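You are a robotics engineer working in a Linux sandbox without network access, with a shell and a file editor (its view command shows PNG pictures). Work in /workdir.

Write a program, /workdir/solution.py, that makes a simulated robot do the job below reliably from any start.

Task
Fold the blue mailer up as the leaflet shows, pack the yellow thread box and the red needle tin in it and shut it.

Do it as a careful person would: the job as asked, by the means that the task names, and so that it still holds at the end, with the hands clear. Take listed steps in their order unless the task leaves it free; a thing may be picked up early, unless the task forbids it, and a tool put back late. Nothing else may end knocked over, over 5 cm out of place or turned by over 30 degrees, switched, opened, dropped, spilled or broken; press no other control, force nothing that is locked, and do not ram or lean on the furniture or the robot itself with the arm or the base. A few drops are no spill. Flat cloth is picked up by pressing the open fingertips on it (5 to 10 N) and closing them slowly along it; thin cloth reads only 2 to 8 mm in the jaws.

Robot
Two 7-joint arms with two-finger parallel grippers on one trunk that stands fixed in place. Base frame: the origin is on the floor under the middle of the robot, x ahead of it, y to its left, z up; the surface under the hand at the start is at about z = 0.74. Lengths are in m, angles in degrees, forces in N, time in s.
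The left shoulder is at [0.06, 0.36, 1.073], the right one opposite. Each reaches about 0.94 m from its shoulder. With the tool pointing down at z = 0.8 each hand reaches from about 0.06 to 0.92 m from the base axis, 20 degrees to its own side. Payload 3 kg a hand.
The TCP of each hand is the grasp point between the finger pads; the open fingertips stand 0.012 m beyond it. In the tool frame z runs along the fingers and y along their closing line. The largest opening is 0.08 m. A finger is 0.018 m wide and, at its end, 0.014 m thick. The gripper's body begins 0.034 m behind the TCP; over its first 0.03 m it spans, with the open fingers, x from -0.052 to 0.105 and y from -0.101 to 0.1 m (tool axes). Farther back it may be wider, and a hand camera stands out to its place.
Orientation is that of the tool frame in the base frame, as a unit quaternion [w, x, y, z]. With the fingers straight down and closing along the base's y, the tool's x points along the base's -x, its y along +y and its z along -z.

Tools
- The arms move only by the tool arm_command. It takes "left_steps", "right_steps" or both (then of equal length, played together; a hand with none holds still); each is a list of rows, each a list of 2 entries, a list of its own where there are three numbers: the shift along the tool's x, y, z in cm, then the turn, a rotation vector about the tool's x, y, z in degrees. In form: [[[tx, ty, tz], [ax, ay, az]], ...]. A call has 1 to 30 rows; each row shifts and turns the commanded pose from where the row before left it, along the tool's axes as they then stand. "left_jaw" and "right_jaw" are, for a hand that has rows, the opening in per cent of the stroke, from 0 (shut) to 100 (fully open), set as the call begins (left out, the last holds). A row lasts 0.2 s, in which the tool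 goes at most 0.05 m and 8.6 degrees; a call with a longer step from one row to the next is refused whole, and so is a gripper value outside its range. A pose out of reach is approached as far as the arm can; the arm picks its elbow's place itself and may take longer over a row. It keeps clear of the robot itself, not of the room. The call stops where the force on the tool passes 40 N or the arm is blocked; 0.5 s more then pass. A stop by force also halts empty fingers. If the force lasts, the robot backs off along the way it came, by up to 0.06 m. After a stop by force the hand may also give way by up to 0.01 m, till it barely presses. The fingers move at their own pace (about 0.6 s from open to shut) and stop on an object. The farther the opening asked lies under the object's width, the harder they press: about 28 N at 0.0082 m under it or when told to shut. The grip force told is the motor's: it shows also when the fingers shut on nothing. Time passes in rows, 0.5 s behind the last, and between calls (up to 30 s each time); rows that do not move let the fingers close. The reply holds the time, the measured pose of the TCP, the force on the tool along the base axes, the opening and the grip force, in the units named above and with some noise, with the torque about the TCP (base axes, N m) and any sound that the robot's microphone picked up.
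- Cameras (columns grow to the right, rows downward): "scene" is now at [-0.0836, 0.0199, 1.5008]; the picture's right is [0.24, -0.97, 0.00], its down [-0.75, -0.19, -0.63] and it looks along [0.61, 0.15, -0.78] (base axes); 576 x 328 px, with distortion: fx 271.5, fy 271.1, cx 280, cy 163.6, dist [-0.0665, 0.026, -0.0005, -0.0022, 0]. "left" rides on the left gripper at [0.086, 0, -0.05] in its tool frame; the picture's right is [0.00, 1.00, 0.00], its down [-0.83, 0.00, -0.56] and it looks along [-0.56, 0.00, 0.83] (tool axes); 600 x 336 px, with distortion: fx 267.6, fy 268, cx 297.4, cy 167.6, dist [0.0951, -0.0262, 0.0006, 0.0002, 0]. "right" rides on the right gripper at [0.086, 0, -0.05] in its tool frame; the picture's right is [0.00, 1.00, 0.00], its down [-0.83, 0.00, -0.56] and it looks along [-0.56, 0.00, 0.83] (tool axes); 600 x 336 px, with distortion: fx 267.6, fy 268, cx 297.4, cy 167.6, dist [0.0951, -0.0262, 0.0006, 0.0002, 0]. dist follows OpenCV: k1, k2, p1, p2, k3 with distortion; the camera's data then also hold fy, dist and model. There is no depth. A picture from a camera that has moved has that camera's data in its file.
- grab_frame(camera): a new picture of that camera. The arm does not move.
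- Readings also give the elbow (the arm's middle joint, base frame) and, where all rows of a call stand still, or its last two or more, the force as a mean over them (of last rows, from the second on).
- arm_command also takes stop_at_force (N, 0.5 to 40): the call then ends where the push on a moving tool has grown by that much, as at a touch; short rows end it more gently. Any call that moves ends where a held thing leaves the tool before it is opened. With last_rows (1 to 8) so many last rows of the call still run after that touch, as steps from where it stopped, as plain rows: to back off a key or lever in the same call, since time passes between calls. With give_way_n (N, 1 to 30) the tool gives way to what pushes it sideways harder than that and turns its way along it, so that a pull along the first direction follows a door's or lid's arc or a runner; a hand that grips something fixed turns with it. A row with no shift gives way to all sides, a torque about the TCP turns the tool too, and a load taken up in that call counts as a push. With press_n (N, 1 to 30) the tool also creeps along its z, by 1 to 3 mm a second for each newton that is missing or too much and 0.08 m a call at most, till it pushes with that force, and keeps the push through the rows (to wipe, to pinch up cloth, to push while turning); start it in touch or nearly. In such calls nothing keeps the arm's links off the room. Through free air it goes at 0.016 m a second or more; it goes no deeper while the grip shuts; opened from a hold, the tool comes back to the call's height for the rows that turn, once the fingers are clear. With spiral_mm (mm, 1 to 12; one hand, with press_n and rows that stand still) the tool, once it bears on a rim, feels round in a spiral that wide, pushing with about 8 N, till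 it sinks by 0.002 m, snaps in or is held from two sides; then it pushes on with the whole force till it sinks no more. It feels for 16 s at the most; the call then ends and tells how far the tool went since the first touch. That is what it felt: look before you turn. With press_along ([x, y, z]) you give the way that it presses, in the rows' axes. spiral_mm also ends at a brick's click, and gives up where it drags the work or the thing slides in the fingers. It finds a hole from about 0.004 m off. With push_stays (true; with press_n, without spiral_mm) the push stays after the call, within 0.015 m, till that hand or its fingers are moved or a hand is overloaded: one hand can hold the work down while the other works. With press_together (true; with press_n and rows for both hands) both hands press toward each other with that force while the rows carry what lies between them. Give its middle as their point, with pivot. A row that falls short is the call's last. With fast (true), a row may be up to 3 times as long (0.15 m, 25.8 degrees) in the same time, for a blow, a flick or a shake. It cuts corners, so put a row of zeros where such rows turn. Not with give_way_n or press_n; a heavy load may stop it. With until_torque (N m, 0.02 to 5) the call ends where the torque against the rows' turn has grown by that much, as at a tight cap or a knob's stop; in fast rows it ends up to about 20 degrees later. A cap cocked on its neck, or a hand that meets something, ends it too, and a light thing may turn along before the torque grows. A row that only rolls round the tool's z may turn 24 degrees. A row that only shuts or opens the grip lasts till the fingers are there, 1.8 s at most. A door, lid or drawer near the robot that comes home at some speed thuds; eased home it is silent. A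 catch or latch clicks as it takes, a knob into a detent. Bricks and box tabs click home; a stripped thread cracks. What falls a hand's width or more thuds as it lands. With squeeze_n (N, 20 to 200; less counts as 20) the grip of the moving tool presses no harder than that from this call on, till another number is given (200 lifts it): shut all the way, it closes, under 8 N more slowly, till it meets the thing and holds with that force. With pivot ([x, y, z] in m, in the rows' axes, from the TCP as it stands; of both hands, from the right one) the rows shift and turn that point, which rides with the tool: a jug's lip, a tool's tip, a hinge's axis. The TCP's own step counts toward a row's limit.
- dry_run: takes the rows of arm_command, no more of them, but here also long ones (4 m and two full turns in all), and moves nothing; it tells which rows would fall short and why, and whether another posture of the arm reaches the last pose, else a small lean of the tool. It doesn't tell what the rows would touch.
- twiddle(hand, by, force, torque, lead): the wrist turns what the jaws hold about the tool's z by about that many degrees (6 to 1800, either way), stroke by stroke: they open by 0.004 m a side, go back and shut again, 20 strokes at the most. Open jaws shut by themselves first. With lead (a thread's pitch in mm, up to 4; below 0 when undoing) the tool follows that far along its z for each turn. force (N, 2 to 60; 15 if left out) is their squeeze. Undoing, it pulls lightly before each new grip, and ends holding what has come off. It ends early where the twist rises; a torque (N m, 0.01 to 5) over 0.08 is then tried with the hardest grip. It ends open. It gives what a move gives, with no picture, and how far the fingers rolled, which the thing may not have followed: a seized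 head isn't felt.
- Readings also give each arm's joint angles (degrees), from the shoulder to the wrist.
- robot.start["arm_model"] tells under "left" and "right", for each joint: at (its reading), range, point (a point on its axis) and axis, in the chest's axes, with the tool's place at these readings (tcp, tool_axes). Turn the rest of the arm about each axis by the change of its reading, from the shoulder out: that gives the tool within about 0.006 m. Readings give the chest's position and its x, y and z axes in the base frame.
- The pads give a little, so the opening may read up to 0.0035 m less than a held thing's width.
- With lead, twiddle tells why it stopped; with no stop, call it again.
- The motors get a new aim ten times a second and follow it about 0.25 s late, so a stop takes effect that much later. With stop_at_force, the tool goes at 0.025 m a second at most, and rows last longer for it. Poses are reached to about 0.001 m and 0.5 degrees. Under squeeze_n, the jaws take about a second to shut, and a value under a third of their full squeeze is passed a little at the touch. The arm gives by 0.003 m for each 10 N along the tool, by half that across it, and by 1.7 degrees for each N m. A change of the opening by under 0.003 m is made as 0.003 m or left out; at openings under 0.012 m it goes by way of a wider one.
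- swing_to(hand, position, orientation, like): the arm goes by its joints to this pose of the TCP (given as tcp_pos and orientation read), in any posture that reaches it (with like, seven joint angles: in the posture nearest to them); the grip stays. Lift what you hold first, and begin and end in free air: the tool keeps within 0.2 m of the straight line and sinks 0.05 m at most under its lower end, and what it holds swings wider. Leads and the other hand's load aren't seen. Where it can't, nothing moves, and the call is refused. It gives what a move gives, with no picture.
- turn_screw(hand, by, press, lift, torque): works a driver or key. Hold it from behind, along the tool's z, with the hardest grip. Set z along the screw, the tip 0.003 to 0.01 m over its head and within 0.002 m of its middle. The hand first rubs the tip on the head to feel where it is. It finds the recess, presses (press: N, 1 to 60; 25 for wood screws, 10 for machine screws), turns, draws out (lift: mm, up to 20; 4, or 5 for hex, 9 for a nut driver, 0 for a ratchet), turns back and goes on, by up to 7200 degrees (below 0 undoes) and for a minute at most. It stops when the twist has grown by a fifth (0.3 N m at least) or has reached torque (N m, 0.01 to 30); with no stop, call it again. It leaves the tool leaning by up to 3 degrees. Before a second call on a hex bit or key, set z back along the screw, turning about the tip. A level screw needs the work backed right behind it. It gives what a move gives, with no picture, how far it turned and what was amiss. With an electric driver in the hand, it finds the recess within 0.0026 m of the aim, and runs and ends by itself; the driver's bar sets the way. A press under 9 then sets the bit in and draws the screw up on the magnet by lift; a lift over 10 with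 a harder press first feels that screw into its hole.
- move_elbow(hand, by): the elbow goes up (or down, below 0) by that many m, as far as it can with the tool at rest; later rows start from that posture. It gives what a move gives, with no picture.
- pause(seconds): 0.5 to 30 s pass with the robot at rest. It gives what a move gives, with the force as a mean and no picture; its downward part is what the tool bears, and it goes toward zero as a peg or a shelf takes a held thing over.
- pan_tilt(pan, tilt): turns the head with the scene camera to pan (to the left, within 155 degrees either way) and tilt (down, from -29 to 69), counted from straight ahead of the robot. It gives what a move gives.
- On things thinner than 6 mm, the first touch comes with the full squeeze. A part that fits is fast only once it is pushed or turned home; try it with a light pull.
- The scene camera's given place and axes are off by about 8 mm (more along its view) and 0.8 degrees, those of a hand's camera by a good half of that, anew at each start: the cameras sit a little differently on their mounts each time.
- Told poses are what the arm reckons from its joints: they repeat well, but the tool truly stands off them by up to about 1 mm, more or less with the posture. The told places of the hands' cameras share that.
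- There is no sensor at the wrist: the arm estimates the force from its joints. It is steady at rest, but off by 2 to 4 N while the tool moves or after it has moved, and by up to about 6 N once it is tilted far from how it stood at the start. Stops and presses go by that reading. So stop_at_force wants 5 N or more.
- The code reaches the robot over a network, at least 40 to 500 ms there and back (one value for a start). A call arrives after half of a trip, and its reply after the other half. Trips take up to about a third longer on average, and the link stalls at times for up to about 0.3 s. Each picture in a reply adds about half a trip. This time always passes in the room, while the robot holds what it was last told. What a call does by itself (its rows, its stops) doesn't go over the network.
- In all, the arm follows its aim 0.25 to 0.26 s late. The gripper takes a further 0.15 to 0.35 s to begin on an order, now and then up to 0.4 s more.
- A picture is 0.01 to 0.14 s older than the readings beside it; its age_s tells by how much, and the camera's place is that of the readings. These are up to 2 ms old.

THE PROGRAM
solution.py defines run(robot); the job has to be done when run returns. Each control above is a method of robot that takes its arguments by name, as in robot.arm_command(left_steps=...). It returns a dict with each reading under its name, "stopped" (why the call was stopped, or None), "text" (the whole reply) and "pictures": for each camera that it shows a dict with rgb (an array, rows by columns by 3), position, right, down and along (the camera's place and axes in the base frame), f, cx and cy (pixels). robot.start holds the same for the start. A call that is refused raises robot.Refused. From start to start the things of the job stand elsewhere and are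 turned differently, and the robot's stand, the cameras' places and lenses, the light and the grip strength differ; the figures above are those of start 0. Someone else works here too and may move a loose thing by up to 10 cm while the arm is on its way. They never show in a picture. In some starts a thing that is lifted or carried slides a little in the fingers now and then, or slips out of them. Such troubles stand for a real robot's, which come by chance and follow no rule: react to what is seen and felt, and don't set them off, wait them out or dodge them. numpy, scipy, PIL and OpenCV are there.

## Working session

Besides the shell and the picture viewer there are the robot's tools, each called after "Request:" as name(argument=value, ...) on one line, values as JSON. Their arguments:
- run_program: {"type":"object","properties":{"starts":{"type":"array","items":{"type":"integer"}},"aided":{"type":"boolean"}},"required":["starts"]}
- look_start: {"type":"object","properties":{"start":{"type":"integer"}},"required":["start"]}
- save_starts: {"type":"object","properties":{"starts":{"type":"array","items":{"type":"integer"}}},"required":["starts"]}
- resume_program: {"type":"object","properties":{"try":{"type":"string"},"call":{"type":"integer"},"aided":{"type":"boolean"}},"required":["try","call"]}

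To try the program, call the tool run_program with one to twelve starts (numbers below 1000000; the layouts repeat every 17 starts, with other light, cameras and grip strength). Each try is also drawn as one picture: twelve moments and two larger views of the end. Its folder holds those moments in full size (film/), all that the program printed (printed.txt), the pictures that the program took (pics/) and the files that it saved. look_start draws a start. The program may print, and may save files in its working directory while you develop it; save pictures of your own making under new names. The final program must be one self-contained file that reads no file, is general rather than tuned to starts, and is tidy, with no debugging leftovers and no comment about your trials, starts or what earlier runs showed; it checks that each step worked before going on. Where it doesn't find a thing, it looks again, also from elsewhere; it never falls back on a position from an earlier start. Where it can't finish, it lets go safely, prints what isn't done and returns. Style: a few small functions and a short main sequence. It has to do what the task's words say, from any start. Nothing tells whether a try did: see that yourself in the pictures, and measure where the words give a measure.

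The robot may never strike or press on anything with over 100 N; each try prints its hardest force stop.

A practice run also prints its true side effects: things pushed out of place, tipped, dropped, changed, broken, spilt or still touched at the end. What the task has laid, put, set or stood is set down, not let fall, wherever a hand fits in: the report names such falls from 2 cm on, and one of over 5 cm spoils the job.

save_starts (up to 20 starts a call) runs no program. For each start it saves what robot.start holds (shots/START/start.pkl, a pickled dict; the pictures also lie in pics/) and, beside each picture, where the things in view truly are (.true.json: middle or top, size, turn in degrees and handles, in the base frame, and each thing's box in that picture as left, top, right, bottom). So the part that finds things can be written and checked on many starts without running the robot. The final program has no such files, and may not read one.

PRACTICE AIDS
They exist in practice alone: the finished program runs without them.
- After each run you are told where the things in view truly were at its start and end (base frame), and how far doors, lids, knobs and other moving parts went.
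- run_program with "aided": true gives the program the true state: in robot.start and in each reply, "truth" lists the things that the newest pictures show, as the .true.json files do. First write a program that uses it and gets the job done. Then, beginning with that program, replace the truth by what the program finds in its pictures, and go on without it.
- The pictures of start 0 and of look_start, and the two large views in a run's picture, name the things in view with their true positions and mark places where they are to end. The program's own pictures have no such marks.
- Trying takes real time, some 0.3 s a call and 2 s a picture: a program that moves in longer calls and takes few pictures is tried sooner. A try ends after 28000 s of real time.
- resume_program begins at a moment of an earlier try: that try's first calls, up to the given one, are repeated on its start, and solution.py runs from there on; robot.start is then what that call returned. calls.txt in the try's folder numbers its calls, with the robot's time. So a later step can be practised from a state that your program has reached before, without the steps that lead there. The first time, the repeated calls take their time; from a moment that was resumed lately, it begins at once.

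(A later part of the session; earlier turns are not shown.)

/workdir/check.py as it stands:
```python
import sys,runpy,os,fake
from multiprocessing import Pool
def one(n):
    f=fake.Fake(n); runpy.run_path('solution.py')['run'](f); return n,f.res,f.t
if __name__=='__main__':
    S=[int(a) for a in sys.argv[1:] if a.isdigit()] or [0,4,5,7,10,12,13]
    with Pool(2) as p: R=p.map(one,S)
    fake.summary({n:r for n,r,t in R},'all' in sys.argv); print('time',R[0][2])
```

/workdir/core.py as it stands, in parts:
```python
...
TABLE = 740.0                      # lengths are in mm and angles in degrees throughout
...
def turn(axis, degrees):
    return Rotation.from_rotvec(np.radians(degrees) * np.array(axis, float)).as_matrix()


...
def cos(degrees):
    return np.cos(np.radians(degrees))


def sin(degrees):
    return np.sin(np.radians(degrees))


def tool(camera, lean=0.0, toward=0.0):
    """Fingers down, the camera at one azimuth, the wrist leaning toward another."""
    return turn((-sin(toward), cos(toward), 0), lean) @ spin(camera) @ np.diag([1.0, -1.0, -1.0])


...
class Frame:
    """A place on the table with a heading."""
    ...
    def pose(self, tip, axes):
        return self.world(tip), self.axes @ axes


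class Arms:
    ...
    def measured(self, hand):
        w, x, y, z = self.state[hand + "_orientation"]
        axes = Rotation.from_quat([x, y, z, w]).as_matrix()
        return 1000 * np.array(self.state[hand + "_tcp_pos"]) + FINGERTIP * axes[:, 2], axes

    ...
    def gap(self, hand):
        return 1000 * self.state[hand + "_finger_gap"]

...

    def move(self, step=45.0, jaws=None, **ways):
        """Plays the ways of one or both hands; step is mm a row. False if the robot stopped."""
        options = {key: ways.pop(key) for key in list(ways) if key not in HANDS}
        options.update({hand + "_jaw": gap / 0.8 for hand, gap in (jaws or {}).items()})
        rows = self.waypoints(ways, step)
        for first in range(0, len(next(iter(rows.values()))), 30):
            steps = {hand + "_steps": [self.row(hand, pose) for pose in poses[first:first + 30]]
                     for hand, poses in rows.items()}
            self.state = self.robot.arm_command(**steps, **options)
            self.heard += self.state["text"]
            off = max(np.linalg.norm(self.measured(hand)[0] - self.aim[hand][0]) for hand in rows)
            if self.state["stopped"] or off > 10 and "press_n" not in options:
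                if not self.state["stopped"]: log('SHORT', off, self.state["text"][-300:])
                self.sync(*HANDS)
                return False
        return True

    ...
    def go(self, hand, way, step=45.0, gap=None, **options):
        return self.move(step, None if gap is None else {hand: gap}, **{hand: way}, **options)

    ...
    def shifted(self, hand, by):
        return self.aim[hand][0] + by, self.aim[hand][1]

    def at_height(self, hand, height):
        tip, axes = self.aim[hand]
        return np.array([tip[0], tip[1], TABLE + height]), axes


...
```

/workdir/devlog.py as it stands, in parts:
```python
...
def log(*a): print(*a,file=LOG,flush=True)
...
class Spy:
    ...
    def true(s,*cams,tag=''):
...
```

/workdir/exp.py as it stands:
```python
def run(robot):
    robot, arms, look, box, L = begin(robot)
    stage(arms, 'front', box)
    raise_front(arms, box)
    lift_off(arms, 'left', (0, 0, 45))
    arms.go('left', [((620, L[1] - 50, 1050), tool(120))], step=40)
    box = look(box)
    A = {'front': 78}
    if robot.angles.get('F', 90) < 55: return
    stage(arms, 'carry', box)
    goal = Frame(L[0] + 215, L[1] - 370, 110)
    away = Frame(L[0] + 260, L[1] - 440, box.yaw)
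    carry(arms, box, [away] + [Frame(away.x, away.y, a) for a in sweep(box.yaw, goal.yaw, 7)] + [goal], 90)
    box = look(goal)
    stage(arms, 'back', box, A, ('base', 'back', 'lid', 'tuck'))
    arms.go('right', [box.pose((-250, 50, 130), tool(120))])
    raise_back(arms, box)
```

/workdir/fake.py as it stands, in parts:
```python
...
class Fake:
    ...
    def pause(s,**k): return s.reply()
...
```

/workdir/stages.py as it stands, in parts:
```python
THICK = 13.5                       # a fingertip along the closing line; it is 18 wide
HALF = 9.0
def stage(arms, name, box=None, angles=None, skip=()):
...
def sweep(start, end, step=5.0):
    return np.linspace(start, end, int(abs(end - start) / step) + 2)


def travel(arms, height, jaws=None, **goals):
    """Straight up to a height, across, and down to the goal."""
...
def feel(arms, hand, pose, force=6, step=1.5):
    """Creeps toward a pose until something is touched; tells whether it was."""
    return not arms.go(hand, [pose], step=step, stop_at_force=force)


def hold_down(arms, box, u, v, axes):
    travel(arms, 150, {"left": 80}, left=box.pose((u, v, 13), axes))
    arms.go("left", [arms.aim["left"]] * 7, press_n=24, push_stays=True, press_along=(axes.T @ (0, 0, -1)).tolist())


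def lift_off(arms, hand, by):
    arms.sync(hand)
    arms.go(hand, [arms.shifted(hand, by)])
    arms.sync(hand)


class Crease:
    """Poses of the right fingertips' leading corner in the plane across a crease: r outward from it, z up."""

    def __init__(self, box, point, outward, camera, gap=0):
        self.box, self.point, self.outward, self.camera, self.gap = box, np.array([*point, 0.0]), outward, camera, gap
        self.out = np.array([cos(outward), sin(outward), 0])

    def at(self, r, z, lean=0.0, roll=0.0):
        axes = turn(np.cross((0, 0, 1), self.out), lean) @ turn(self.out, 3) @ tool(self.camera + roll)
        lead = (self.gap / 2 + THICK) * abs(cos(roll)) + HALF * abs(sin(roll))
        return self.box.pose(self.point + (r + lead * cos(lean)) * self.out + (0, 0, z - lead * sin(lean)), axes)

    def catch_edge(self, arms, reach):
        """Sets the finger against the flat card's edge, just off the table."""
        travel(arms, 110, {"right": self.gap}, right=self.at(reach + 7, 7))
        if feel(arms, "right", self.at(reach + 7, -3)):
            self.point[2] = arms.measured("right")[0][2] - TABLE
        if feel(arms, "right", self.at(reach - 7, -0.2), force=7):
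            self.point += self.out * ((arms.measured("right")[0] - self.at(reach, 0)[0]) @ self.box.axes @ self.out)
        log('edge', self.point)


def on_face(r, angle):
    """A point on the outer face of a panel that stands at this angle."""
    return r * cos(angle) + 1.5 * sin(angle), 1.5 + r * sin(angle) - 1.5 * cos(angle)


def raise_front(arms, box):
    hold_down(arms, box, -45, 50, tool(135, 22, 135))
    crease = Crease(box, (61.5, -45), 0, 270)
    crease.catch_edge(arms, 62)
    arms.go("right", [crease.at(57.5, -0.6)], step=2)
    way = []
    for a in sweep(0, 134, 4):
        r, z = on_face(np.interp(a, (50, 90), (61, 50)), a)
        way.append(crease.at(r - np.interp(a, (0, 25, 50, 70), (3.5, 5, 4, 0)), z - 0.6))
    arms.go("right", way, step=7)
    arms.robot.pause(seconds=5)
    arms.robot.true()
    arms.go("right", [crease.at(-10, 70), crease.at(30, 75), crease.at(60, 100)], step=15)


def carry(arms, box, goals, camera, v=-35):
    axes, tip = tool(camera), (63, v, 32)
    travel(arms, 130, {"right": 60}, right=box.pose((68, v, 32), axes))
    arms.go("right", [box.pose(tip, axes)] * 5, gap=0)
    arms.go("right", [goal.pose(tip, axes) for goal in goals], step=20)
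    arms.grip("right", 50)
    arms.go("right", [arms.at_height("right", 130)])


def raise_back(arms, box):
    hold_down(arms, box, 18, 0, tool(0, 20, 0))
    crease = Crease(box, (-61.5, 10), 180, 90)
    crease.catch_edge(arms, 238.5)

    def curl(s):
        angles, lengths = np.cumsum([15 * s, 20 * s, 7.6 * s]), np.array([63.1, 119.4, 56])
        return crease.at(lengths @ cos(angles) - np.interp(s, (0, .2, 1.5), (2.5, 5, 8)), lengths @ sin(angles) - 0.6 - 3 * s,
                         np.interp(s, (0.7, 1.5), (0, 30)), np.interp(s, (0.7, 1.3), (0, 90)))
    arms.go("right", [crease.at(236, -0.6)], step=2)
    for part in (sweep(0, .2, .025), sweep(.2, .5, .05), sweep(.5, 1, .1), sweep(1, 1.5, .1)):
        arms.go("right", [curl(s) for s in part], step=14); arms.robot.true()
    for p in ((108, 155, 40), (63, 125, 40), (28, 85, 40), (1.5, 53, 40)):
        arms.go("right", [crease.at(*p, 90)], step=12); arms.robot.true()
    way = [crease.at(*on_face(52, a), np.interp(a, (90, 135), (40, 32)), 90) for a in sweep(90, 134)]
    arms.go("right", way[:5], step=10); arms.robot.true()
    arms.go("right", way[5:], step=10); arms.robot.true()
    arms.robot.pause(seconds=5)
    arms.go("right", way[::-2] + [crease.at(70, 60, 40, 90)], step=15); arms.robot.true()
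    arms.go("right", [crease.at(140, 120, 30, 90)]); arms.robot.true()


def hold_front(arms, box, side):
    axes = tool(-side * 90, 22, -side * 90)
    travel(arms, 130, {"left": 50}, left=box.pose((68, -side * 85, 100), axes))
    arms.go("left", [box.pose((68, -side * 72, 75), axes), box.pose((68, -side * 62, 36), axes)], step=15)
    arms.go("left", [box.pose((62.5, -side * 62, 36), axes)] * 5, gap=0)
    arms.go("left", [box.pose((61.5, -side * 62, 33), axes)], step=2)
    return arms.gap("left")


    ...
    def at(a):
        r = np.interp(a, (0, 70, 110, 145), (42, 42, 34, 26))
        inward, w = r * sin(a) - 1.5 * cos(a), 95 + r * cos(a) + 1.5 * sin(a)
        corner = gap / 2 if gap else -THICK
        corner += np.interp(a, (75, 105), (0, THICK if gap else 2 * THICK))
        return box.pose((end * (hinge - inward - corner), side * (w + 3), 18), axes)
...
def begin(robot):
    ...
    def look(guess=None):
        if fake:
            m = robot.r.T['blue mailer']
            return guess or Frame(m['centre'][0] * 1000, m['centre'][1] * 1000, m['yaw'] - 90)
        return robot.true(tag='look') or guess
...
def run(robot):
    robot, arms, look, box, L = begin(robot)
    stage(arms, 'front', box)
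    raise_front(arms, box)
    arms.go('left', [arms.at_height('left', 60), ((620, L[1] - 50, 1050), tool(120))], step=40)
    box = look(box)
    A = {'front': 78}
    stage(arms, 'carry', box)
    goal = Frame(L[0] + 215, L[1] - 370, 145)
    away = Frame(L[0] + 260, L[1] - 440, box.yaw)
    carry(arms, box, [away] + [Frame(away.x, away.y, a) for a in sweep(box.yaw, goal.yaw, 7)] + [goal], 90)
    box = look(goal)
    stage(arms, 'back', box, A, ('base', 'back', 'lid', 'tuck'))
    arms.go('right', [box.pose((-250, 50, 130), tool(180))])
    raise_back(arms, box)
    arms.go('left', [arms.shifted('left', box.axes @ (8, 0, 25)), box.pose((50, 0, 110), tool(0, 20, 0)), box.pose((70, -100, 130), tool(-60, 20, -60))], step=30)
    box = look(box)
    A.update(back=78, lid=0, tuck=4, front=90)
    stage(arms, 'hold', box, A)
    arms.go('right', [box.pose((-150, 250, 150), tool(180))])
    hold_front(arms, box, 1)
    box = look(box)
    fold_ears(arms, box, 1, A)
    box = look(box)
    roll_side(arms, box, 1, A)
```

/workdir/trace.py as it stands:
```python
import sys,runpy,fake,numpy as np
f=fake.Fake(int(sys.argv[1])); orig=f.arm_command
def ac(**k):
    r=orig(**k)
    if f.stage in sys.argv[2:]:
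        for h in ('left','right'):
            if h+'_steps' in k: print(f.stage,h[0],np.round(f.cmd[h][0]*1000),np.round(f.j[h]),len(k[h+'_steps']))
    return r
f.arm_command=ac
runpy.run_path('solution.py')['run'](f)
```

```bash
cd /workdir
python3 - <<'EOF'
s=open('stages.py').read()
a=s.index('    def catch_edge'); b=s.index('def carry')
s=s[:a]+'''    def catch_edge(self, arms, reach):
        """Sets the finger against the flat card's edge, just off the table."""
        travel(arms, 110, {"right": self.gap}, right=self.at(reach + 8, 7))
        if feel(arms, "right", self.at(reach + 8, -3)):
            self.point[2] = arms.measured("right")[0][2] - TABLE
        if feel(arms, "right", self.at(reach - 7, -0.2), force=7):
            self.point += self.out * ((arms.measured("right")[0] - self.at(reach, 0)[0]) @ self.box.axes @ self.out)
        log('edge', self.point)

    def kick_up(self, arms, reach):
        """Lifts a flap by friction on its edge, far enough that it stays off the table."""
        self.catch_edge(arms, reach)
        arms.go("right", [self.at(reach - 4.5, -0.6)], step=2)
        way = [self.at(reach * cos(a) - 4.5, reach * sin(a) - 0.6) for a in sweep(0, 52, 4)]
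        arms.go("right", way, step=6)
        arms.robot.true()


def on_face(r, angle):
    """A point on the outer face of a panel that stands at this angle."""
    return r * cos(angle) + 1.5 * sin(angle), 1.5 + r * sin(angle) - 1.5 * cos(angle)


def raise_front(arms, box):
    hold_down(arms, box, -45, 50, tool(135, 22, 135))
    crease = Crease(box, (61.5, -45), 0, 270)
    crease.kick_up(arms, 62)
    arms.go("right", [crease.at(66, 47), crease.at(66, 22)], step=12)
    arms.robot.true()
    way = [crease.at(r, z, lean) for r, z, lean in ((52, 24, 20), (38, 34, 15), (20, 45, 8))]
    way += [crease.at(*on_face(50, a)) for a in sweep(90, 140)]
    arms.go("right", way, step=9)
    arms.robot.pause(seconds=8)
    arms.robot.true()
    arms.go("right", [crease.at(-10, 70), crease.at(30, 75), crease.at(60, 100)], step=15)
    lift_off(arms, 'left', (0, 0, 45))


def kick_tuck(arms, box):
    arms.go("right", [box.pose((60, -260, 160), tool(270))])
    hold_down(arms, box, -165, 40, tool(45, 22, 45))
    crease = Crease(box, (-244, -40), 180, 270)
    arms.go("right", [box.pose((-300, -200, 130), tool(270))])
    crease.kick_up(arms, 56)
    arms.go("right", [crease.at(70, 50), crease.at(70, 110), box.pose((-250, -260, 160), tool(270))], step=30)
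    lift_off(arms, 'left', (0, 0, 45))


'''+s[b:]
a=s.index('def raise_back'); b=s.index('def hold_front')
s=s[:a]+'''def raise_back(arms, box):
    hold_down(arms, box, 25, 0, tool(0, 22, 0))
    crease = Crease(box, (-61.5, 0), 180, 90)
    travel(arms, 110, {"right": 0}, right=crease.at(250, 14, 30, 90))
    for p in ((222, 14, 30), (205, 55, 30), (175, 100, 35), (130, 130, 40), (80, 120, 40), (35, 85, 40), (1.5, 53, 40)):
        arms.go("right", [crease.at(*p, 90)], step=10); arms.robot.true()
    way = [crease.at(*on_face(52, a), np.interp(a, (90, 135), (40, 32)), 90) for a in sweep(90, 134)]
    for k in (0, 4, 7):
        arms.go("right", way[k:k + 4], step=6); arms.robot.true()
    arms.robot.pause(seconds=5)
    arms.go("right", way[::-2] + [crease.at(70, 60, 40, 90)], step=15); arms.robot.true()
    arms.go("right", [crease.at(140, 120, 30, 90)]); arms.robot.true()


'''+s[b:]
s=s.replace("press_n=24","press_n=20").replace("arms.go(hand, [arms.shifted(hand, by)])\n","arms.go(hand, [arms.shifted(hand, by)], loose=True)\n")
open('stages.py','w').write(s)
s=open('core.py').read()
s=s.replace("def move(self, step=45.0, jaws=None, **ways):","def move(self, step=45.0, jaws=None, loose=False, **ways):").replace('off > 10 and "press_n" not in options','off > 10 and not loose and "press_n" not in options').replace(', self.state["text"][-300:])',')')
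open('core.py','w').write(s)
s=open('exp.py').read()
s=s.replace("    lift_off(arms, 'left', (0, 0, 45))\n","    box = look(box)\n    stage(arms, 'tuck', box)\n    kick_tuck(arms, box)\n")
s=s.replace("tool(120))])\n    raise_back","tool(180))])\n    raise_back")
s=s.replace("arms.go('left', [((620","arms.go('left', [arms.at_height('left', 150), ((620")
open('exp.py','w').write(s)
EOF
cat exp.py; cat core.py devlog.py stages.py exp.py > solution.py; OMP_NUM_THREADS=1 python3 check.py 8 2>&1 | tail -4;  OMP_NUM_THREADS=1 python3 check.py 0 4 5 7 10 12 13 2>&1 | tail -5
```

```text
def run(robot):
    robot, arms, look, box, L = begin(robot)
    stage(arms, 'front', box)
    raise_front(arms, box)
    box = look(box)
    stage(arms, 'tuck', box)
    kick_tuck(arms, box)
    arms.go('left', [arms.at_height('left', 150), ((620, L[1] - 50, 1050), tool(120))], step=40)
    box = look(box)
    A = {'front': 78}
    if robot.angles.get('F', 90) < 55: return
    stage(arms, 'carry', box)
    goal = Frame(L[0] + 215, L[1] - 370, 110)
    away = Frame(L[0] + 260, L[1] - 440, box.yaw)
    carry(arms, box, [away] + [Frame(away.x, away.y, a) for a in sweep(box.yaw, goal.yaw, 7)] + [goal], 90)
    box = look(goal)
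    stage(arms, 'back', box, A, ('base', 'back', 'lid', 'tuck'))
    arms.go('right', [box.pose((-250, 50, 130), tool(180))])
    raise_back(arms, box)
tuck           Rerr=-36(s8) Rlim=0(s8) Lleaf=32(s8)
carry          Rlim=0(s8) Rleaf=-35(s8)
back           Rlim=5(s8) Rleaf=15(s8) Rtab=10(s8) hands=12(s8) Lbox=6(s8)
time 114.60000000000001
front          Lleaf=22(s13) hands=-47(s7) Rerr=-35(s13) Rj4=27(s12)
tuck           Rerr=-24(s4) Rlim=0(s4) Rleaf=-29(s4) hands=23(s0) Lleaf=0(s10)
carry          Rlim=0(s4) Rleaf=-55(s4) hands=10(s4)
back           Rerr=-101(s4) Rlim=0(s4) Rleaf=-15(s4) Rtab=10(s0) hands=-28(s4) Lleaf=27(s13) Lbox=6(s13)
time 115.00000000000001
```

```bash
cd /workdir; python3 trace.py 8 tuck | head -20; cat runs/025_start8/joints.txt | awk 'NR%3==1' | head -24; python3 trace.py 8 front | head -8
```

```text
tuck r [ 626. -422.  911.] [-18.  16.  12. 123.  -5.  41. -88.] 6
tuck l [ 432. -102.  764.] [  6.  50.  41. 114. -17.  31. -89.] 20
tuck l [ 432. -102.  764.] [  6.  50.  41. 114. -17.  31. -89.] 7
tuck r [ 273. -332.  881.] [ -49.  -99.   86.  174.   84.  102. -129.] 9
tuck r [ 265. -170.  758.] [-19. -95. 115. 165. 113.  89. -91.] 8
tuck r [ 265. -170.  748.] [-19. -95. 117. 164. 114.  88. -90.] 7
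tuck r [ 280. -171.  751.] [-23. -97. 116. 163. 114.  89. -93.] 11
tuck r [ 277. -171.  751.] [-22. -97. 116. 163. 114.  89. -92.] 2
tuck r [ 299. -172.  795.] [-27. -99. 106. 163. 105.  94. -96.] 15
tuck r [ 317. -396.  911.] [ -67.  -98.   80.  173.   81.  100. -144.] 13
tuck l [ 432. -102.  809.] [  2.  45.  45. 116. -15.  35. -89.] 2
tuck l [ 620.  191. 1062.] [-20.   9.  38. 111.  -6.  62. -39.] 15
2 left 34.9 45.0 6.7 111.1 -14.8 2.6 3.6
4 right 1.0 49.9 12.0 93.2 -10.5 37.2 -68.0
6 left 35.0 46.2 6.5 110.4 -14.9 1.7 3.4
7 right 1.0 49.5 11.7 95.2 -10.8 35.2 -67.6
9 left 34.6 46.2 6.8 110.4 -15.1 1.7 3.0
12 right -1.6 38.6 15.0 97.7 -8.5 44.5 -68.7
16 right 29.0 38.2 -13.9 111.0 15.4 32.7 100.0
19 right 21.8 33.3 9.0 119.6 -11.1 27.7 19.0
23 left 24.7 46.0 18.1 110.3 -10.7 8.5 -24.1
25 right -8.6 36.6 1.5 118.9 1.4 21.8 -28.7
27 left 25.0 47.1 17.6 109.7 -10.9 7.8 -24.1
28 right -8.1 37.3 1.4 119.1 1.3 20.7 -28.1
31 left 25.0 47.1 17.7 109.7 -10.9 7.9 -24.1
35 right -36.4 22.0 32.5 119.3 20.8 54.1 -128.4
41 right -31.8 31.8 37.2 125.7 30.5 42.3 -131.9
47 right -20.9 34.8 35.3 129.2 28.6 27.3 -125.8
front l [ 546. -101.  763.] [ 35.  45.   7. 111. -15.   3.   3.] 13
front l [ 546. -101.  763.] [ 35.  45.   7. 111. -15.   3.   3.] 7
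front r [ 729. -215.  759.] [  1.  50.  12.  93. -10.  37. -69.] 16
front r [ 729. -215.  749.] [  2.  51.  11.  92. -10.  37. -68.] 7
front r [ 714. -214.  751.] [  1.  49.  12.  97. -10.  35. -68.] 11
front r [ 717. -214.  751.] [  1.  49.  12.  96. -10.  35. -68.] 2
front r [ 693. -212.  800.] [  0.  40.  13. 104.  -9.  36. -67.] 15
front r [ 725. -215.  774.] [  1.  48.  12.  95. -10.  38. -68.] 6
```

```bash
cd /workdir
python3 - <<'EOF'
s=open('stages.py').read()
a=s.index('class Crease'); b=s.index('def on_face')
s=s[:a]+'''class Crease:
    """Poses of the right fingertips in the plane across a crease: r outward from it, z up."""

    def __init__(self, box, point, outward, camera):
        self.box, self.point, self.outward, self.camera = box, np.array([*point, 0.0]), outward, camera
        self.out = np.array([cos(outward), sin(outward), 0])

    def at(self, r, z, lean=0.0, lead=THICK, roll=0.0):
        """The pose that puts at (r, z) the fingertip corner lying lead inward of the hand's middle."""
        axes = turn(np.cross((0, 0, 1), self.out), lean) @ turn(self.out, 3) @ tool(self.camera + roll)
        return self.box.pose(self.point + (r + lead * cos(lean)) * self.out + (0, 0, z - lead * sin(lean)), axes)

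    def astride(self, r, z):
        """Open jaws: the outer pad's corner at (r, z), the inner finger just over the flat card."""
        return self.at(r, z + 0.7, np.degrees(np.arcsin((4.3 - z) / (80 if z < 4.3 else 93.5))), -40)

    def kick_up(self, arms, reach, angle=52, overlap=3.5):
        """Lifts a flat flap by friction on its edge, far enough that it stays off the table."""
        start = self.astride(reach + 8, 0)
        travel(arms, 110, {"right": 80}, right=(start[0] + (0, 0, 7), start[1]))
        if feel(arms, "right", (start[0] - (0, 0, 4), start[1])):
            self.point[2] += arms.measured("right")[0][2] - start[0][2]
        if feel(arms, "right", self.astride(reach - 7, -0.2), force=7):
            self.point += self.out * ((arms.measured("right")[0] - self.astride(reach, 0)[0]) @ self.box.axes @ self.out)
        log('edge', self.point)
        arms.go("right", [self.astride(reach - overlap, -0.5)], step=2)
        way = [((reach - overlap) * cos(a), (reach - overlap) * sin(a) - 0.5) for a in sweep(0, angle, 4)]
        arms.go("right", [self.astride(*p) for p in way[:5]], step=6); arms.robot.true()
        arms.go("right", [self.astride(*p) for p in way[5:]], step=6); arms.robot.true()
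        r, z = way[-1]
        axes = arms.aim["right"][1]
        arms.go("right", [(self.astride(r + 20, z)[0] + (0, 0, dz), axes) for dz in (4, 50)], step=15); arms.robot.true()


'''+s[b:]
a=s.index('def raise_back'); b=s.index('def hold_front')
s=s[:a]+'''def raise_back(arms, box):
    Crease(box, (-244, 0), 180, 90).kick_up(arms, 56)
    crease = Crease(box, (-61.5, 0), 180, 90)
    at = lambda r, z, lean: crease.at(r, z, lean, HALF, 90)
    travel(arms, 110, {"right": 0}, right=at(250, 14, 30))
    for p in ((222, 14, 30), (205, 55, 30), (175, 100, 35), (130, 130, 40), (80, 120, 40), (35, 85, 40), (1.5, 53, 40)):
        arms.go("right", [at(*p)], step=10); arms.robot.true()
    way = [at(*on_face(52, a), np.interp(a, (90, 135), (40, 32))) for a in sweep(90, 134)]
    for k in (0, 4, 7):
        arms.go("right", way[k:k + 4], step=6); arms.robot.true()
    arms.robot.pause(seconds=5)
    arms.go("right", way[::-2] + [at(70, 60, 40)], step=15); arms.robot.true()
    arms.go("right", [at(140, 120, 30)]); arms.robot.true()


'''+s[b:]
open('stages.py','w').write(s)
EOF
cp exp.py exp_back.py
cat > exp.py <<'EOF'


def run(robot):
    robot, arms, look, box, L = begin(robot)
    stage(arms, 'back', box)
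    raise_back(arms, box)
EOF
cat core.py devlog.py stages.py exp.py > solution.py; python3 -c "
import runpy; runpy.run_path('solution.py')"
```

```text
(no output)
```

Request:
resume_program(try="runs/025_start8", call=24, aided=true)

```text
start 8: the program ran to its end; ended at 110 s after 37 calls; force stops 0; side effects: mend box is still touched; picture: runs/026_start8/film.png
truly, at the start (base frame, m): blue mailer middle [0.589, -0.159, 0.741], turned 85.0 degrees; yellow thread box middle [0.545, 0.286, 0.754], turned 113.0 degrees; blue mailer inside top [0.585, -0.159, 0.743], turned 85.0 degrees; red needle tin middle [0.626, 0.325, 0.753], turned 120.0 degrees; mailer leaflet middle [0.328, 0.241, 0.873], turned 93.0 degrees; blue mailer front wall middle [0.681, -0.166, 0.741], turned to 0.0 degrees (shut 90.0, open 0.0); blue mailer back wall middle [0.496, -0.152, 0.741], turned to -0.0 degrees (shut 90.0, open 0.0); blue mailer left outer wall middle [0.578, -0.289, 0.741], turned to 0.0 degrees (shut 90.0, open 0.0); blue mailer left front ear middle [0.67, -0.288, 0.741], turned to -0.0 degrees (shut 90.0, open 0.0); blue mailer right outer wall middle [0.599, -0.029, 0.741], turned to 0.0 degrees (shut 90.0, open 0.0); blue mailer left wall top middle [0.576, -0.323, 0.741], turned to 0.0 degrees (shut 90.0, open 0.0); blue mailer left back ear middle [0.488, -0.274, 0.741], turned to 0.0 degrees (shut 90.0, open 0.0); posting tray middle [0.586, 0.305, 0.746], turned 116.0 degrees; blue mailer right front ear middle [0.69, -0.044, 0.741], turned to -0.0 degrees (shut 90.0, open 0.0); blue mailer right back ear middle [0.507, -0.03, 0.741], turned to 0.0 degrees (shut 90.0, open 0.0); blue mailer right wall top middle [0.602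, 0.005, 0.741], turned to 0.0 degrees (shut 90.0, open 0.0)
truly, at the end (base frame, m): blue mailer middle [0.544, -0.128, 0.741], turned -160.0 degrees; yellow thread box middle [0.545, 0.286, 0.754], turned 113.0 degrees; blue mailer inside top [0.545, -0.132, 0.743], turned -160.0 degrees; red needle tin middle [0.626, 0.325, 0.753], turned 120.0 degrees; blue mailer front wall middle [0.52, -0.063, 0.772], turned to 75.3 degrees (shut 90.0, open 0.0); blue mailer back wall middle [0.576, -0.215, 0.742], turned to 0.1 degrees (shut 90.0, open 0.0); blue mailer lid middle [0.608, -0.301, 0.742], turned to 0.1 degrees (shut 90.0, open 0.0); blue mailer right front ear middle [0.405, -0.105, 0.771], turned to -0.0 degrees (shut 90.0, open 0.0); blue mailer left front ear middle [0.635, -0.021, 0.771], turned to -0.0 degrees (shut 90.0, open 0.0); blue mailer right outer wall middle [0.422, -0.173, 0.742], turned to 0.0 degrees (shut 90.0, open 0.0); blue mailer left outer wall middle [0.666, -0.083, 0.742], turned to 0.3 degrees (shut 90.0, open 0.0); blue mailer tuck flap middle [0.638, -0.383, 0.742], turned to -0.5 degrees (shut 90.0, open 0.0); blue mailer right wall top middle [0.389, -0.185, 0.742], turned to -0.0 degrees (shut 90.0, open 0.0); blue mailer left wall top middle [0.699, -0.071, 0.742], turned to -0.0 degrees (shut 90.0, open 0.0); blue mailer right back ear middle [0.461, -0.256, 0.742], turned to 0.0 degrees (shut 90.0, open 0.0); blue mailer left lid wing middle [0.712, -0.264, 0.742], turned to 0.3 degrees (shut 90.0, open 0.0)
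truly, parts that move: blue mailer front wall turns from 90 (shut) to 0 (open) degrees: 0 at the start, 0 to 130.2 on the way, 75.3 at the end; blue mailer back wall turns from 90 (shut) to 0 (open) degrees: -0 at the start, -0 to 0.1 on the way, 0.1 at the end; blue mailer left outer wall turns from 90 (shut) to 0 (open) degrees: 0 at the start, 0 to 0.3 on the way, 0.3 at the end; blue mailer left front ear turns from 90 (shut) to 0 (open) degrees: -0 at the start, -0 to -0 on the way, -0 at the end; blue mailer right outer wall turns from 90 (shut) to 0 (open) degrees: 0 at the start, 0 to 0 on the way, 0 at the end; blue mailer left wall top turns from 90 (shut) to 0 (open) degrees: 0 at the start, 0 to 0 on the way, -0 at the end; blue mailer left back ear turns from 90 (shut) to 0 (open) degrees: 0 at the start, 0 to 0.3 on the way, 0.3 at the end; blue mailer right front ear turns from 90 (shut) to 0 (open) degrees: -0 at the start, -0 to -0 on the way, -0 at the end
```

```bash
cd /workdir; cat $(ls -d runs/* | tail -1)/log.txt | cut -c1-200
```

```text
  1 TRUE look [ 544. -127.    1.] dyaw 110 tilt 0 F=75
== back
  2   65s L 18.0,1.4,5.8 f7,6,24 g80.0 R -267.7,-0.3,9.8 f1,-0,-0 g80.0 
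  3   67s L 18.0,1.4,5.8 f7,5,24 g80.0 R -267.7,0.5,4.1 f-1,-3,3 g80.0 STOP row 6 (right hand): changed by as much as was asked
  4   69s L 17.9,1.3,5.8 f7,5,24 g80.0 R -261.5,0.1,4.6 f-3,-3,-0 g80.0 STOP row 8 (right hand): changed by as much as was asked
edge [-245.5    0.     1.3]
  5   70s L 17.9,1.3,5.8 f7,5,24 g80.0 R -261.3,0.1,4.4 f-9,-4,-0 g80.0 
  6   72s L 17.9,1.3,5.8 f7,5,24 g80.0 R -260.6,-0.1,11.6 f-11,-1,-1 g80.0 
  7 TRUE  [0. 0. 1.] dyaw 0 tilt 0 F=75 Lid=2 Tuck=7
  8   75s L 17.8,1.4,5.8 f6,5,23 g80.0 R -241.0,-0.2,26.9 f1,-0,-1 g80.0 
  9 TRUE  [0. 0. 1.] dyaw 0 tilt 0 F=75
 10   77s L 17.8,1.3,5.8 f7,5,24 g80.0 R -261.0,-0.2,76.4 f0,-1,-2 g80.0 
 11 TRUE  [0. 0. 1.] dyaw 0 tilt 0 F=75
 12   82s L 17.8,1.3,5.8 f6,5,23 g80.0 R -319.0,-0.4,8.8 f-0,-1,-1 g0.0 
 13   83s L 17.7,1.3,5.8 f5,5,23 g80.0 R -290.9,-0.1,8.5 f-2,-0,-0 g0.0 
 14 TRUE  [-0.9  0.3  1. ] dyaw 0 tilt 0 F=75
 15   85s L 17.7,1.2,5.8 f6,5,23 g80.0 R -274.4,-0.9,49.5 f0,-1,0 g0.0 
 16 TRUE  [-0.9  0.3  1. ] dyaw 0 tilt 0 F=75
 17   87s L 17.7,1.2,5.8 f6,5,24 g80.0 R -243.9,-1.1,94.4 f-1,-0,-0 g0.0 
 18 TRUE  [-0.9  0.3  1. ] dyaw 0 tilt 0 F=75
 19   89s L 17.7,1.2,5.8 f6,5,24 g80.0 R -198.3,-1.2,123.4 f-2,-1,0 g0.0 
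 20 TRUE  [-0.9  0.3  1. ] dyaw 0 tilt 0 F=75
 21   91s L 17.5,1.2,5.8 f6,5,24 g80.0 R -148.9,-0.9,113.2 f-2,0,0 g0.0 
 22 TRUE  [-0.9  0.3  1. ] dyaw 0 tilt 0 F=75
 23   93s L 17.5,1.2,5.8 f6,3,23 g80.0 R -104.0,-0.8,78.5 f-1,0,0 g0.0 
 24 TRUE  [-0.9  0.3  1. ] dyaw 0 tilt 0 F=75
 25   95s L 17.5,1.2,5.8 f6,4,24 g80.0 R -70.0,-0.9,47.2 f-2,-1,2 g0.0 
 26 TRUE  [-0.9  0.3  1. ] dyaw 0 tilt 0 F=75
 27   97s L 17.5,1.2,5.8 f5,3,23 g80.0 R -57.1,-0.9,46.6 f-1,0,0 g0.0 
 28 TRUE  [-0.9  0.3  1. ] dyaw 0 tilt 0 F=75
 29   98s L 17.5,1.2,5.8 f5,3,23 g80.0 R -41.1,-0.4,39.7 f-1,0,1 g0.0 
 30 TRUE  [-0.9  0.3  1. ] dyaw 0 tilt 0 F=75
 31  100s L 17.5,1.2,5.8 f5,3,23 g80.0 R -34.8,-1.0,34.9 f-1,-0,2 g0.0 
 32 TRUE  [-0.9  0.3  1. ] dyaw 0 tilt 0 F=75
 34  108s L 17.3,0.9,5.5 f5,3,23 g80.0 R -138.8,-0.1,52.9 f0,0,1 g0.0 
 35 TRUE  [-0.9  0.3  1. ] dyaw 0 tilt 0 F=75
 36  110s L 17.3,0.9,5.5 f4,3,22 g80.0 R -209.7,-1.2,115.1 f-1,-1,-1 g0.0 
 37 TRUE  [-0.9  0.3  1. ] dyaw 0 tilt 0 F=75
```

```bash
cd /workdir
python3 - <<'EOF'
s=open('stages.py').read()
a=s.index('    def astride'); b=s.index('def hold_front')
s=s[:a]+'''    def kick_up(self, arms, reach):
        """Lifts a flat flap by friction on its edge, far enough that it stays off the table."""
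        travel(arms, 110, {"right": 0}, right=self.at(reach + 8, 7))
        if feel(arms, "right", self.at(reach + 8, -3)):
            self.point[2] = arms.measured("right")[0][2] - TABLE
        if feel(arms, "right", self.at(reach - 7, -0.5), force=7):
            self.point += self.out * ((arms.measured("right")[0] - self.at(reach, 0)[0]) @ self.box.axes @ self.out)
        log('edge', self.point)
        arms.go("right", [self.at(reach - 5, -1)], step=2)
        way = [self.at((reach - 1) * cos(a) - 4.5, (reach - 1) * sin(a) - 1) for a in sweep(0, 48, 4)]
        arms.go("right", way, step=6)
        arms.robot.true()


def on_face(r, angle):
    """A point on the outer face of a panel that stands at this angle."""
    return r * cos(angle) + 1.5 * sin(angle), 1.5 + r * sin(angle) - 1.5 * cos(angle)


GRIP_V = -55


def on_wall(box, swing=0.0, lean=0.0):
    """The right hand on the front wall while the base is swung up about the back crease."""
    tip = np.array([-61.5 + 123 * cos(swing) - 31 * sin(lean), GRIP_V, 1.5 + 123 * sin(swing) + 31 * cos(lean)])
    return box.pose(tip, tool(270, lean, 180))


def raise_front(arms, box):
    hold_down(arms, box, -45, 50, tool(135, 22, 135))
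    crease = Crease(box, (61.5, -45), 0, 270)
    crease.kick_up(arms, 62)
    arms.go("right", [crease.at(72, 47), crease.at(72, 11, 15)], step=20)
    arms.robot.true()
    way = [crease.at(r, z, lean) for r, z, lean in ((58, 12, 15), (44, 28, 15), (22, 44, 8))]
    way += [crease.at(*on_face(50, a)) for a in sweep(90, 122)]
    arms.go("right", way, step=9)
    arms.robot.true()
    arms.go("right", [crease.at(10, 66), crease.at(30, 80)], step=20)
    arms.robot.true()
    tip, axes = on_wall(box)
    arms.go("right", [(tip + box.axes @ (12, 0, 50), axes)] * 3 + [(tip + box.axes @ (12, 0, 0), axes)], gap=80)
    arms.go("right", [(tip, axes)] * 6, gap=0)
    lift_off(arms, 'left', (0, 0, 45))
    return arms.gap("right") > 1.2


def slide(arms, box, *goals):
    way = []
    for goal in goals:
        way += [on_wall(Frame(*p)) for p in np.linspace((box.x, box.y, box.yaw), (goal.x, goal.y, goal.yaw), 2 + int(abs(goal.yaw - box.yaw) / 7))]
        box = goal
    arms.go("right", way, step=20)


def raise_back(arms, box, away):
    hold_down(arms, box, -170, 60, tool(120, 20, 120))
    swung = lambda a, b: [on_wall(box, s, max(0, s - 100)) for s in sweep(a, b)]
    for a, b in ((0, 30), (30, 70), (70, 108)):
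        arms.go("right", swung(a, b), step=12); arms.robot.true()
    lift_off(arms, 'left', (0, 0, 45))
    arms.go('left', [away])
    arms.robot.true()
    arms.go("right", swung(108, 130), step=8); arms.robot.true()
    arms.go("right", swung(130, 141), step=6); arms.robot.true()
    arms.robot.pause(seconds=15)
    arms.robot.true()
    for a, b in ((141, 90), (90, 60), (60, 30), (30, 0)):
        arms.go("right", swung(a, b), step=14); arms.robot.true()


'''+s[b:]
open('stages.py','w').write(s)
EOF
cat > exp.py <<'EOF'


def run(robot):
    robot, arms, look, box, L = begin(robot)
    stage(arms, 'front', box)
    arms.go('right', [box.pose((100, -150, 220), tool(270))])
    if not raise_front(arms, box) and type(robot.r).__name__ != 'Fake': return
    robot.true()
    stage(arms, 'slide', box)
    away = ((L[0] + 250, L[1] - 130, 1050), tool(120))
    arms.go('left', [arms.at_height('left', 150), away])
    out = Frame(690, L[1] - 390, 0)
    slide(arms, box, out)
    box = out
    stage(arms, 'back', box)
    robot.true()
    raise_back(arms, box, away)
EOF
cat core.py devlog.py stages.py exp.py > solution.py; OMP_NUM_THREADS=1 python3 check.py 8 2>&1 | tail -4;  OMP_NUM_THREADS=1 python3 check.py 0 4 5 7 10 12 13 2>&1 | tail -5; python3 trace.py 4 back | cut -c1-100
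```

```text
front         
slide          hands=-5(s8)
back           Lleaf=28(s8)
time 71.40000000000003
front          Rerr=-42(s12) Rj4=27(s12) hands=3(s0) Lleaf=22(s13)
slide          hands=-36(s13)
back           Lleaf=-48(s12) hands=24(s7) Rerr=-33(s10) Rlim=1(s4)
time 73.20000000000003
back l [ 518. -241.  764.] [ 40.  57.  14.  87. -21.  19.   4.] 12
back l [ 518. -241.  764.] [ 40.  57.  14.  87. -21.  19.   4.] 7
back r [ 735. -360.  846.] [ -3.  38.   3.  98.  -3.  44. -88.] 8
back r [ 671. -360.  900.] [ -3.  23.   4. 114.  -2.  43. -89.] 10
back r [ 585. -360.  901.] [ -4.   9.   4. 138.  -1.  25. -89.] 10
back l [ 518. -241.  809.] [ 38.  51.  15.  90. -20.  21.   4.] 2
back l [ 622.  -45. 1062.] [ 19.  28.  22.  83. -11.  71. -18.] 8
back r [ 528. -360.  873.] [  4.  10.  -5. 159.  -3. -19. -87.] 11
back r [ 505. -360.  851.] [  0.  13.  -0. 163.  -0. -32. -90.] 7
back r [ 629. -360.  908.] [  0.  16.  -0. 123.   0.  41. -90.] 12
back r [ 690. -360.  891.] [  0.  27.  -0. 109.   0.  44. -90.] 8
back r [ 735. -360.  846.] [  0.  38.  -0.  98.   0.  44. -90.] 8
back r [ 752. -360.  785.] [  0.  47.  -0.  91.   0.  41. -90.] 8
```

```bash
cd /workdir; sed -i "s/    arms.go('left', \[arms.at_height('left', 150), away\])/    arms.go('left', [arms.shifted('left', box.axes @ (0, 130, 110)), away])/" exp.py; cat core.py devlog.py stages.py exp.py > solution.py; OMP_NUM_THREADS=1 python3 check.py 8 all 2>&1 | tail -4
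```

```text
front          Rerr=-0(s8) Rlim=41(s8) Rj4=74(s8) Rleaf=230(s8) Rtab=26(s8) hands=30(s8) Lerr=-0(s8) Llim=26(s8) Lj4=111(s8) Lleaf=42(s8) Ltab=30(s8)
slide          Lerr=-0(s8) Llim=40(s8) Lj4=114(s8) Lleaf=72(s8) Ltab=102(s8) hands=51(s8) Rerr=-0(s8) Rlim=48(s8) Rj4=86(s8) Rleaf=235(s8) Rtab=78(s8)
back           Lerr=-0(s8) Llim=37(s8) Lj4=114(s8) Lleaf=36(s8) Ltab=34(s8) hands=58(s8) Rerr=-0(s8) Rlim=23(s8) Rj4=86(s8) Rleaf=189(s8) Rtab=74(s8)
time 71.20000000000003
```

Request:
run_program(starts=[8], aided=true)

```text
start 8: the program ran to its end; ended at 89 s after 48 calls; force stops 0; side effects: mend box front is still touched; picture: runs/027_start8/film.png
truly, at the start (base frame, m): blue mailer middle [0.589, -0.159, 0.741], turned 85.0 degrees; yellow thread box middle [0.545, 0.286, 0.754], turned 113.0 degrees; blue mailer inside top [0.585, -0.159, 0.743], turned 85.0 degrees; red needle tin middle [0.626, 0.325, 0.753], turned 120.0 degrees; mailer leaflet middle [0.328, 0.241, 0.873], turned 93.0 degrees; blue mailer front wall middle [0.681, -0.166, 0.741], turned to 0.0 degrees (shut 90.0, open 0.0); blue mailer back wall middle [0.496, -0.152, 0.741], turned to -0.0 degrees (shut 90.0, open 0.0); blue mailer left outer wall middle [0.578, -0.289, 0.741], turned to 0.0 degrees (shut 90.0, open 0.0); blue mailer left front ear middle [0.67, -0.288, 0.741], turned to -0.0 degrees (shut 90.0, open 0.0); blue mailer right outer wall middle [0.599, -0.029, 0.741], turned to 0.0 degrees (shut 90.0, open 0.0); blue mailer left wall top middle [0.576, -0.323, 0.741], turned to 0.0 degrees (shut 90.0, open 0.0); blue mailer left back ear middle [0.488, -0.274, 0.741], turned to 0.0 degrees (shut 90.0, open 0.0); posting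 tray middle [0.586, 0.305, 0.746], turned 116.0 degrees; blue mailer right front ear middle [0.69, -0.044, 0.741], turned to -0.0 degrees (shut 90.0, open 0.0); blue mailer right back ear middle [0.507, -0.03, 0.741], turned to 0.0 degrees (shut 90.0, open 0.0); blue mailer right wall top middle [0.602, 0.005, 0.741], turned to 0.0 degrees (shut 90.0, open 0.0)
truly, at the end (base frame, m): blue mailer middle [0.688, -0.152, 0.741], turned 90.0 degrees; yellow thread box middle [0.545, 0.286, 0.754], turned 113.0 degrees; blue mailer inside top [0.684, -0.152, 0.743], turned 90.0 degrees; red needle tin middle [0.626, 0.325, 0.753], turned 120.0 degrees; blue mailer front wall middle [0.75, -0.151, 0.773], turned to 88.6 degrees (shut 90.0, open 0.0); blue mailer left front ear middle [0.75, -0.274, 0.772], turned to 0.0 degrees (shut 90.0, open 0.0); blue mailer left outer wall middle [0.688, -0.282, 0.742], turned to 0.0 degrees (shut 90.0, open 0.0); blue mailer back wall middle [0.613, -0.152, 0.771], turned to 66.6 degrees (shut 90.0, open 0.0); blue mailer left back ear middle [0.615, -0.275, 0.769], turned to 0.0 degrees (shut 90.0, open 0.0); blue mailer left inner wall middle [0.689, -0.351, 0.742], turned to 0.0 degrees (shut 90.0, open 0.0); blue mailer right front ear middle [0.752, -0.029, 0.772], turned to -7.0 degrees (shut 90.0, open 0.0); blue mailer lid middle [0.577, -0.152, 0.854], turned to 0.2 degrees (shut 90.0, open 0.0); blue mailer left lid wing middle [0.578, -0.263, 0.855], turned to 0.6 degrees (shut 90.0, open 0.0); blue mailer right outer wall middle [0.687, -0.022, 0.742], turned to 0.0 degrees (shut 90.0, open 0.0); blue mailer right back ear middle [0.613, -0.03, 0.769], turned to 0.0 degrees (shut 90.0, open 0.0); blue mailer right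 wall top middle [0.687, 0.013, 0.742], turned to 0.1 degrees (shut 90.0, open 0.0)
truly, parts that move: blue mailer front wall turns from 90 (shut) to 0 (open) degrees: 0 at the start, -8.4 to 116.9 on the way, 88.6 at the end; blue mailer back wall turns from 90 (shut) to 0 (open) degrees: -0 at the start, -0 to 137.5 on the way, 66.6 at the end; blue mailer left outer wall turns from 90 (shut) to 0 (open) degrees: 0 at the start, -2.4 to 0.1 on the way, 0 at the end; blue mailer left front ear turns from 90 (shut) to 0 (open) degrees: -0 at the start, -0 to -0 on the way, 0 at the end; blue mailer right outer wall turns from 90 (shut) to 0 (open) degrees: 0 at the start, -5.3 to 0 on the way, 0 at the end; blue mailer left wall top turns from 90 (shut) to 0 (open) degrees: 0 at the start, 0 to 0 on the way, -0 at the end; blue mailer left back ear turns from 90 (shut) to 0 (open) degrees: 0 at the start, -0.3 to 0.6 on the way, 0 at the end; blue mailer right front ear turns from 90 (shut) to 0 (open) degrees: -0 at the start, -7 to -0 on the way, -7 at the end
```

```bash
cd /workdir; cat $(ls -d runs/* | tail -1)/log.txt | cut -c1-200
```

```text
  1 TRUE look [ 589. -159.    1.] dyaw -5 tilt 0 
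== front
  2    3s R 100.5,-149.6,219.5 f2,1,-1 g80.0 
  3    6s L -44.8,50.3,12.3 f0,-0,2 g80.0 
  4    9s L -43.4,50.5,6.1 f-6,6,21 g80.0 
  5   12s L -43.3,50.3,6.1 f-5,5,20 g80.0 R 145.4,-44.5,7.4 f1,1,1 g0.0 
  6   14s L -43.2,50.2,6.1 f-5,5,19 g80.0 R 144.8,-44.2,1.0 f1,0,0 g0.0 STOP row 7 (right hand): changed by as much as was asked
  7   16s L -43.5,50.0,6.1 f-5,5,20 g80.0 R 137.7,-46.1,1.4 f3,-1,-1 g0.0 STOP row 8 (right hand): changed by as much as was asked
edge [ 62.2 -45.    1. ]
  8   18s L -43.4,50.0,6.4 f-5,5,20 g80.0 R 136.7,-45.7,1.3 f11,-3,-1 g0.0 
  9   21s L -43.6,49.9,6.4 f-6,5,20 g80.0 R 115.9,-46.2,47.8 f9,-3,2 g0.0 
 10 TRUE  [-0.8 -2.1  1. ] dyaw 0 tilt 0 F=48
 11   23s L -43.4,49.7,6.4 f-5,4,19 g80.0 R 147.4,-43.7,7.8 f-0,1,-1 g0.0 
 12 TRUE  [-0.8 -2.1  1. ] dyaw 0 tilt 0 F=20
 13   28s L -43.6,49.5,6.4 f-5,4,19 g80.0 R 51.7,-44.4,48.0 f3,2,3 g0.0 
 14 TRUE  [-0.8 -2.1  1. ] dyaw -1 tilt 0 F=117
 15   29s L -43.5,49.5,6.4 f-5,4,19 g80.0 R 105.6,-44.5,80.3 f-0,-0,-1 g0.0 
 16 TRUE  [-0.8 -2.1  1. ] dyaw 0 tilt 0 F=58
 17   31s L -43.7,49.6,6.3 f-5,4,21 g80.0 R 74.1,-54.3,32.1 f0,0,-1 g80.0 
 18   34s L -43.5,49.5,6.3 f-5,4,21 g80.0 R 61.5,-53.9,32.6 f2,2,1 g2.9 
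 19   35s L -44.0,50.7,41.0 f0,-0,-1 g80.0 
 20 TRUE  [-0.8 -2.1  2. ] dyaw 0 tilt 0 F=89
== slide
 21   37s L -34.5,268.6,309.6 f0,-3,-0 g80.0 
 22   39s R 166.1,-30.0,32.1 f-3,2,2 g2.9 
== back
 23 TRUE  [ 0. -2.  1.] dyaw 0 tilt 0 F=89
 24   42s L -170.1,60.1,12.6 f-0,-1,1 g80.0 
 25   44s L -170.5,59.9,5.9 f-6,4,20 g80.0 
 26   47s L -170.5,59.7,5.9 f-7,4,21 g80.0 R 47.7,-54.7,94.8 f7,1,1 g2.9 
 27 TRUE  [-7. -3. 40.] dyaw 0 tilt 24 F=68 B=11 Lid=12
 28   50s L -170.5,59.6,5.9 f-6,4,20 g80.0 R -17.8,-54.6,150.2 f6,-0,2 g2.9 
 29 TRUE  [-39.  -3.  63.] dyaw 0 tilt 68 F=24 B=64 Lid=4
 30   53s L -170.5,59.6,5.9 f-6,4,20 g80.0 R -103.4,-54.1,149.9 f4,3,2 g2.9 
 31 TRUE  [-80.  -3.  61.] dyaw 0 tilt 107 F=-8 B=106
 32   54s L -170.5,60.1,40.7 f-3,0,-3 g80.0 R -102.0,-55.1,151.2 f6,-0,3 g3.0 
 33   56s L -111.5,259.7,311.4 f1,-2,-1 g80.0 R -102.8,-55.0,151.3 f1,0,6 g2.9 
 34 TRUE  [-83.  -4.  61.] dyaw -1 tilt 103 F=-5 B=103 fe+=-7
 35   59s R -156.0,-54.2,124.9 f-0,2,6 g2.9 
 36 TRUE  [-103.   -3.   50.] dyaw 0 tilt 128 F=-8 B=128 fe+=-7
 37   62s R -177.8,-54.5,105.7 f-2,1,12 g2.9 
 38 TRUE  [-110.   -3.   44.] dyaw 0 tilt 140 F=-8 B=138 Lid=3 fe+=-7 O-=-2 O+=-2
 40 TRUE  [-110.   -3.   44.] dyaw 0 tilt 140 F=-8 B=138 Lid=3 fe+=-7 O-=-2 O+=-2
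 41   81s R -61.1,-54.8,155.3 f0,1,1 g2.9 
 42 TRUE  [-62.  -3.  63.] dyaw 0 tilt 89 B=89 fe+=-7
 43   84s R 0.5,-54.4,139.2 f-0,0,3 g2.9 
 44 TRUE  [-31.  -3.  55.] dyaw 0 tilt 60 F=30 B=67 fe+=-7
 45   86s R 44.5,-54.7,92.7 f1,1,1 g2.9 
 46 TRUE  [-10.  -3.  32.] dyaw 0 tilt 29 F=60 B=66 fe+=-7
 47   88s R 60.5,-54.2,32.0 f2,-1,5 g2.9 
 48 TRUE  [-2. -3.  1.] dyaw 0 tilt 0 F=89 B=67 fe+=-7
```

```bash
cd /workdir; cp exp.py exp_back.py
cat > exp.py <<'EOF'


def run(robot):
    robot, arms, look, box, L = begin(robot)
    stage(arms, 'nudge', box)
    arms.go('right', [on_wall(box, 0, -22)], step=10)
    axes = tool(180)
    arms.go('left', [box.pose((-200, 130, 280), axes), box.pose((-185, 40, 260), axes), box.pose((-185, 40, 205), axes)], gap=0)
    for u in (-80, -40, 0, 30):
        arms.go('left', [box.pose((u, 40, 205), axes)], step=15); robot.true()
        arms.go('left', [box.pose((-160, 40, 205), axes)], step=15); robot.true()
EOF
cat core.py devlog.py stages.py exp.py > solution.py
```

```text
(no output)
```

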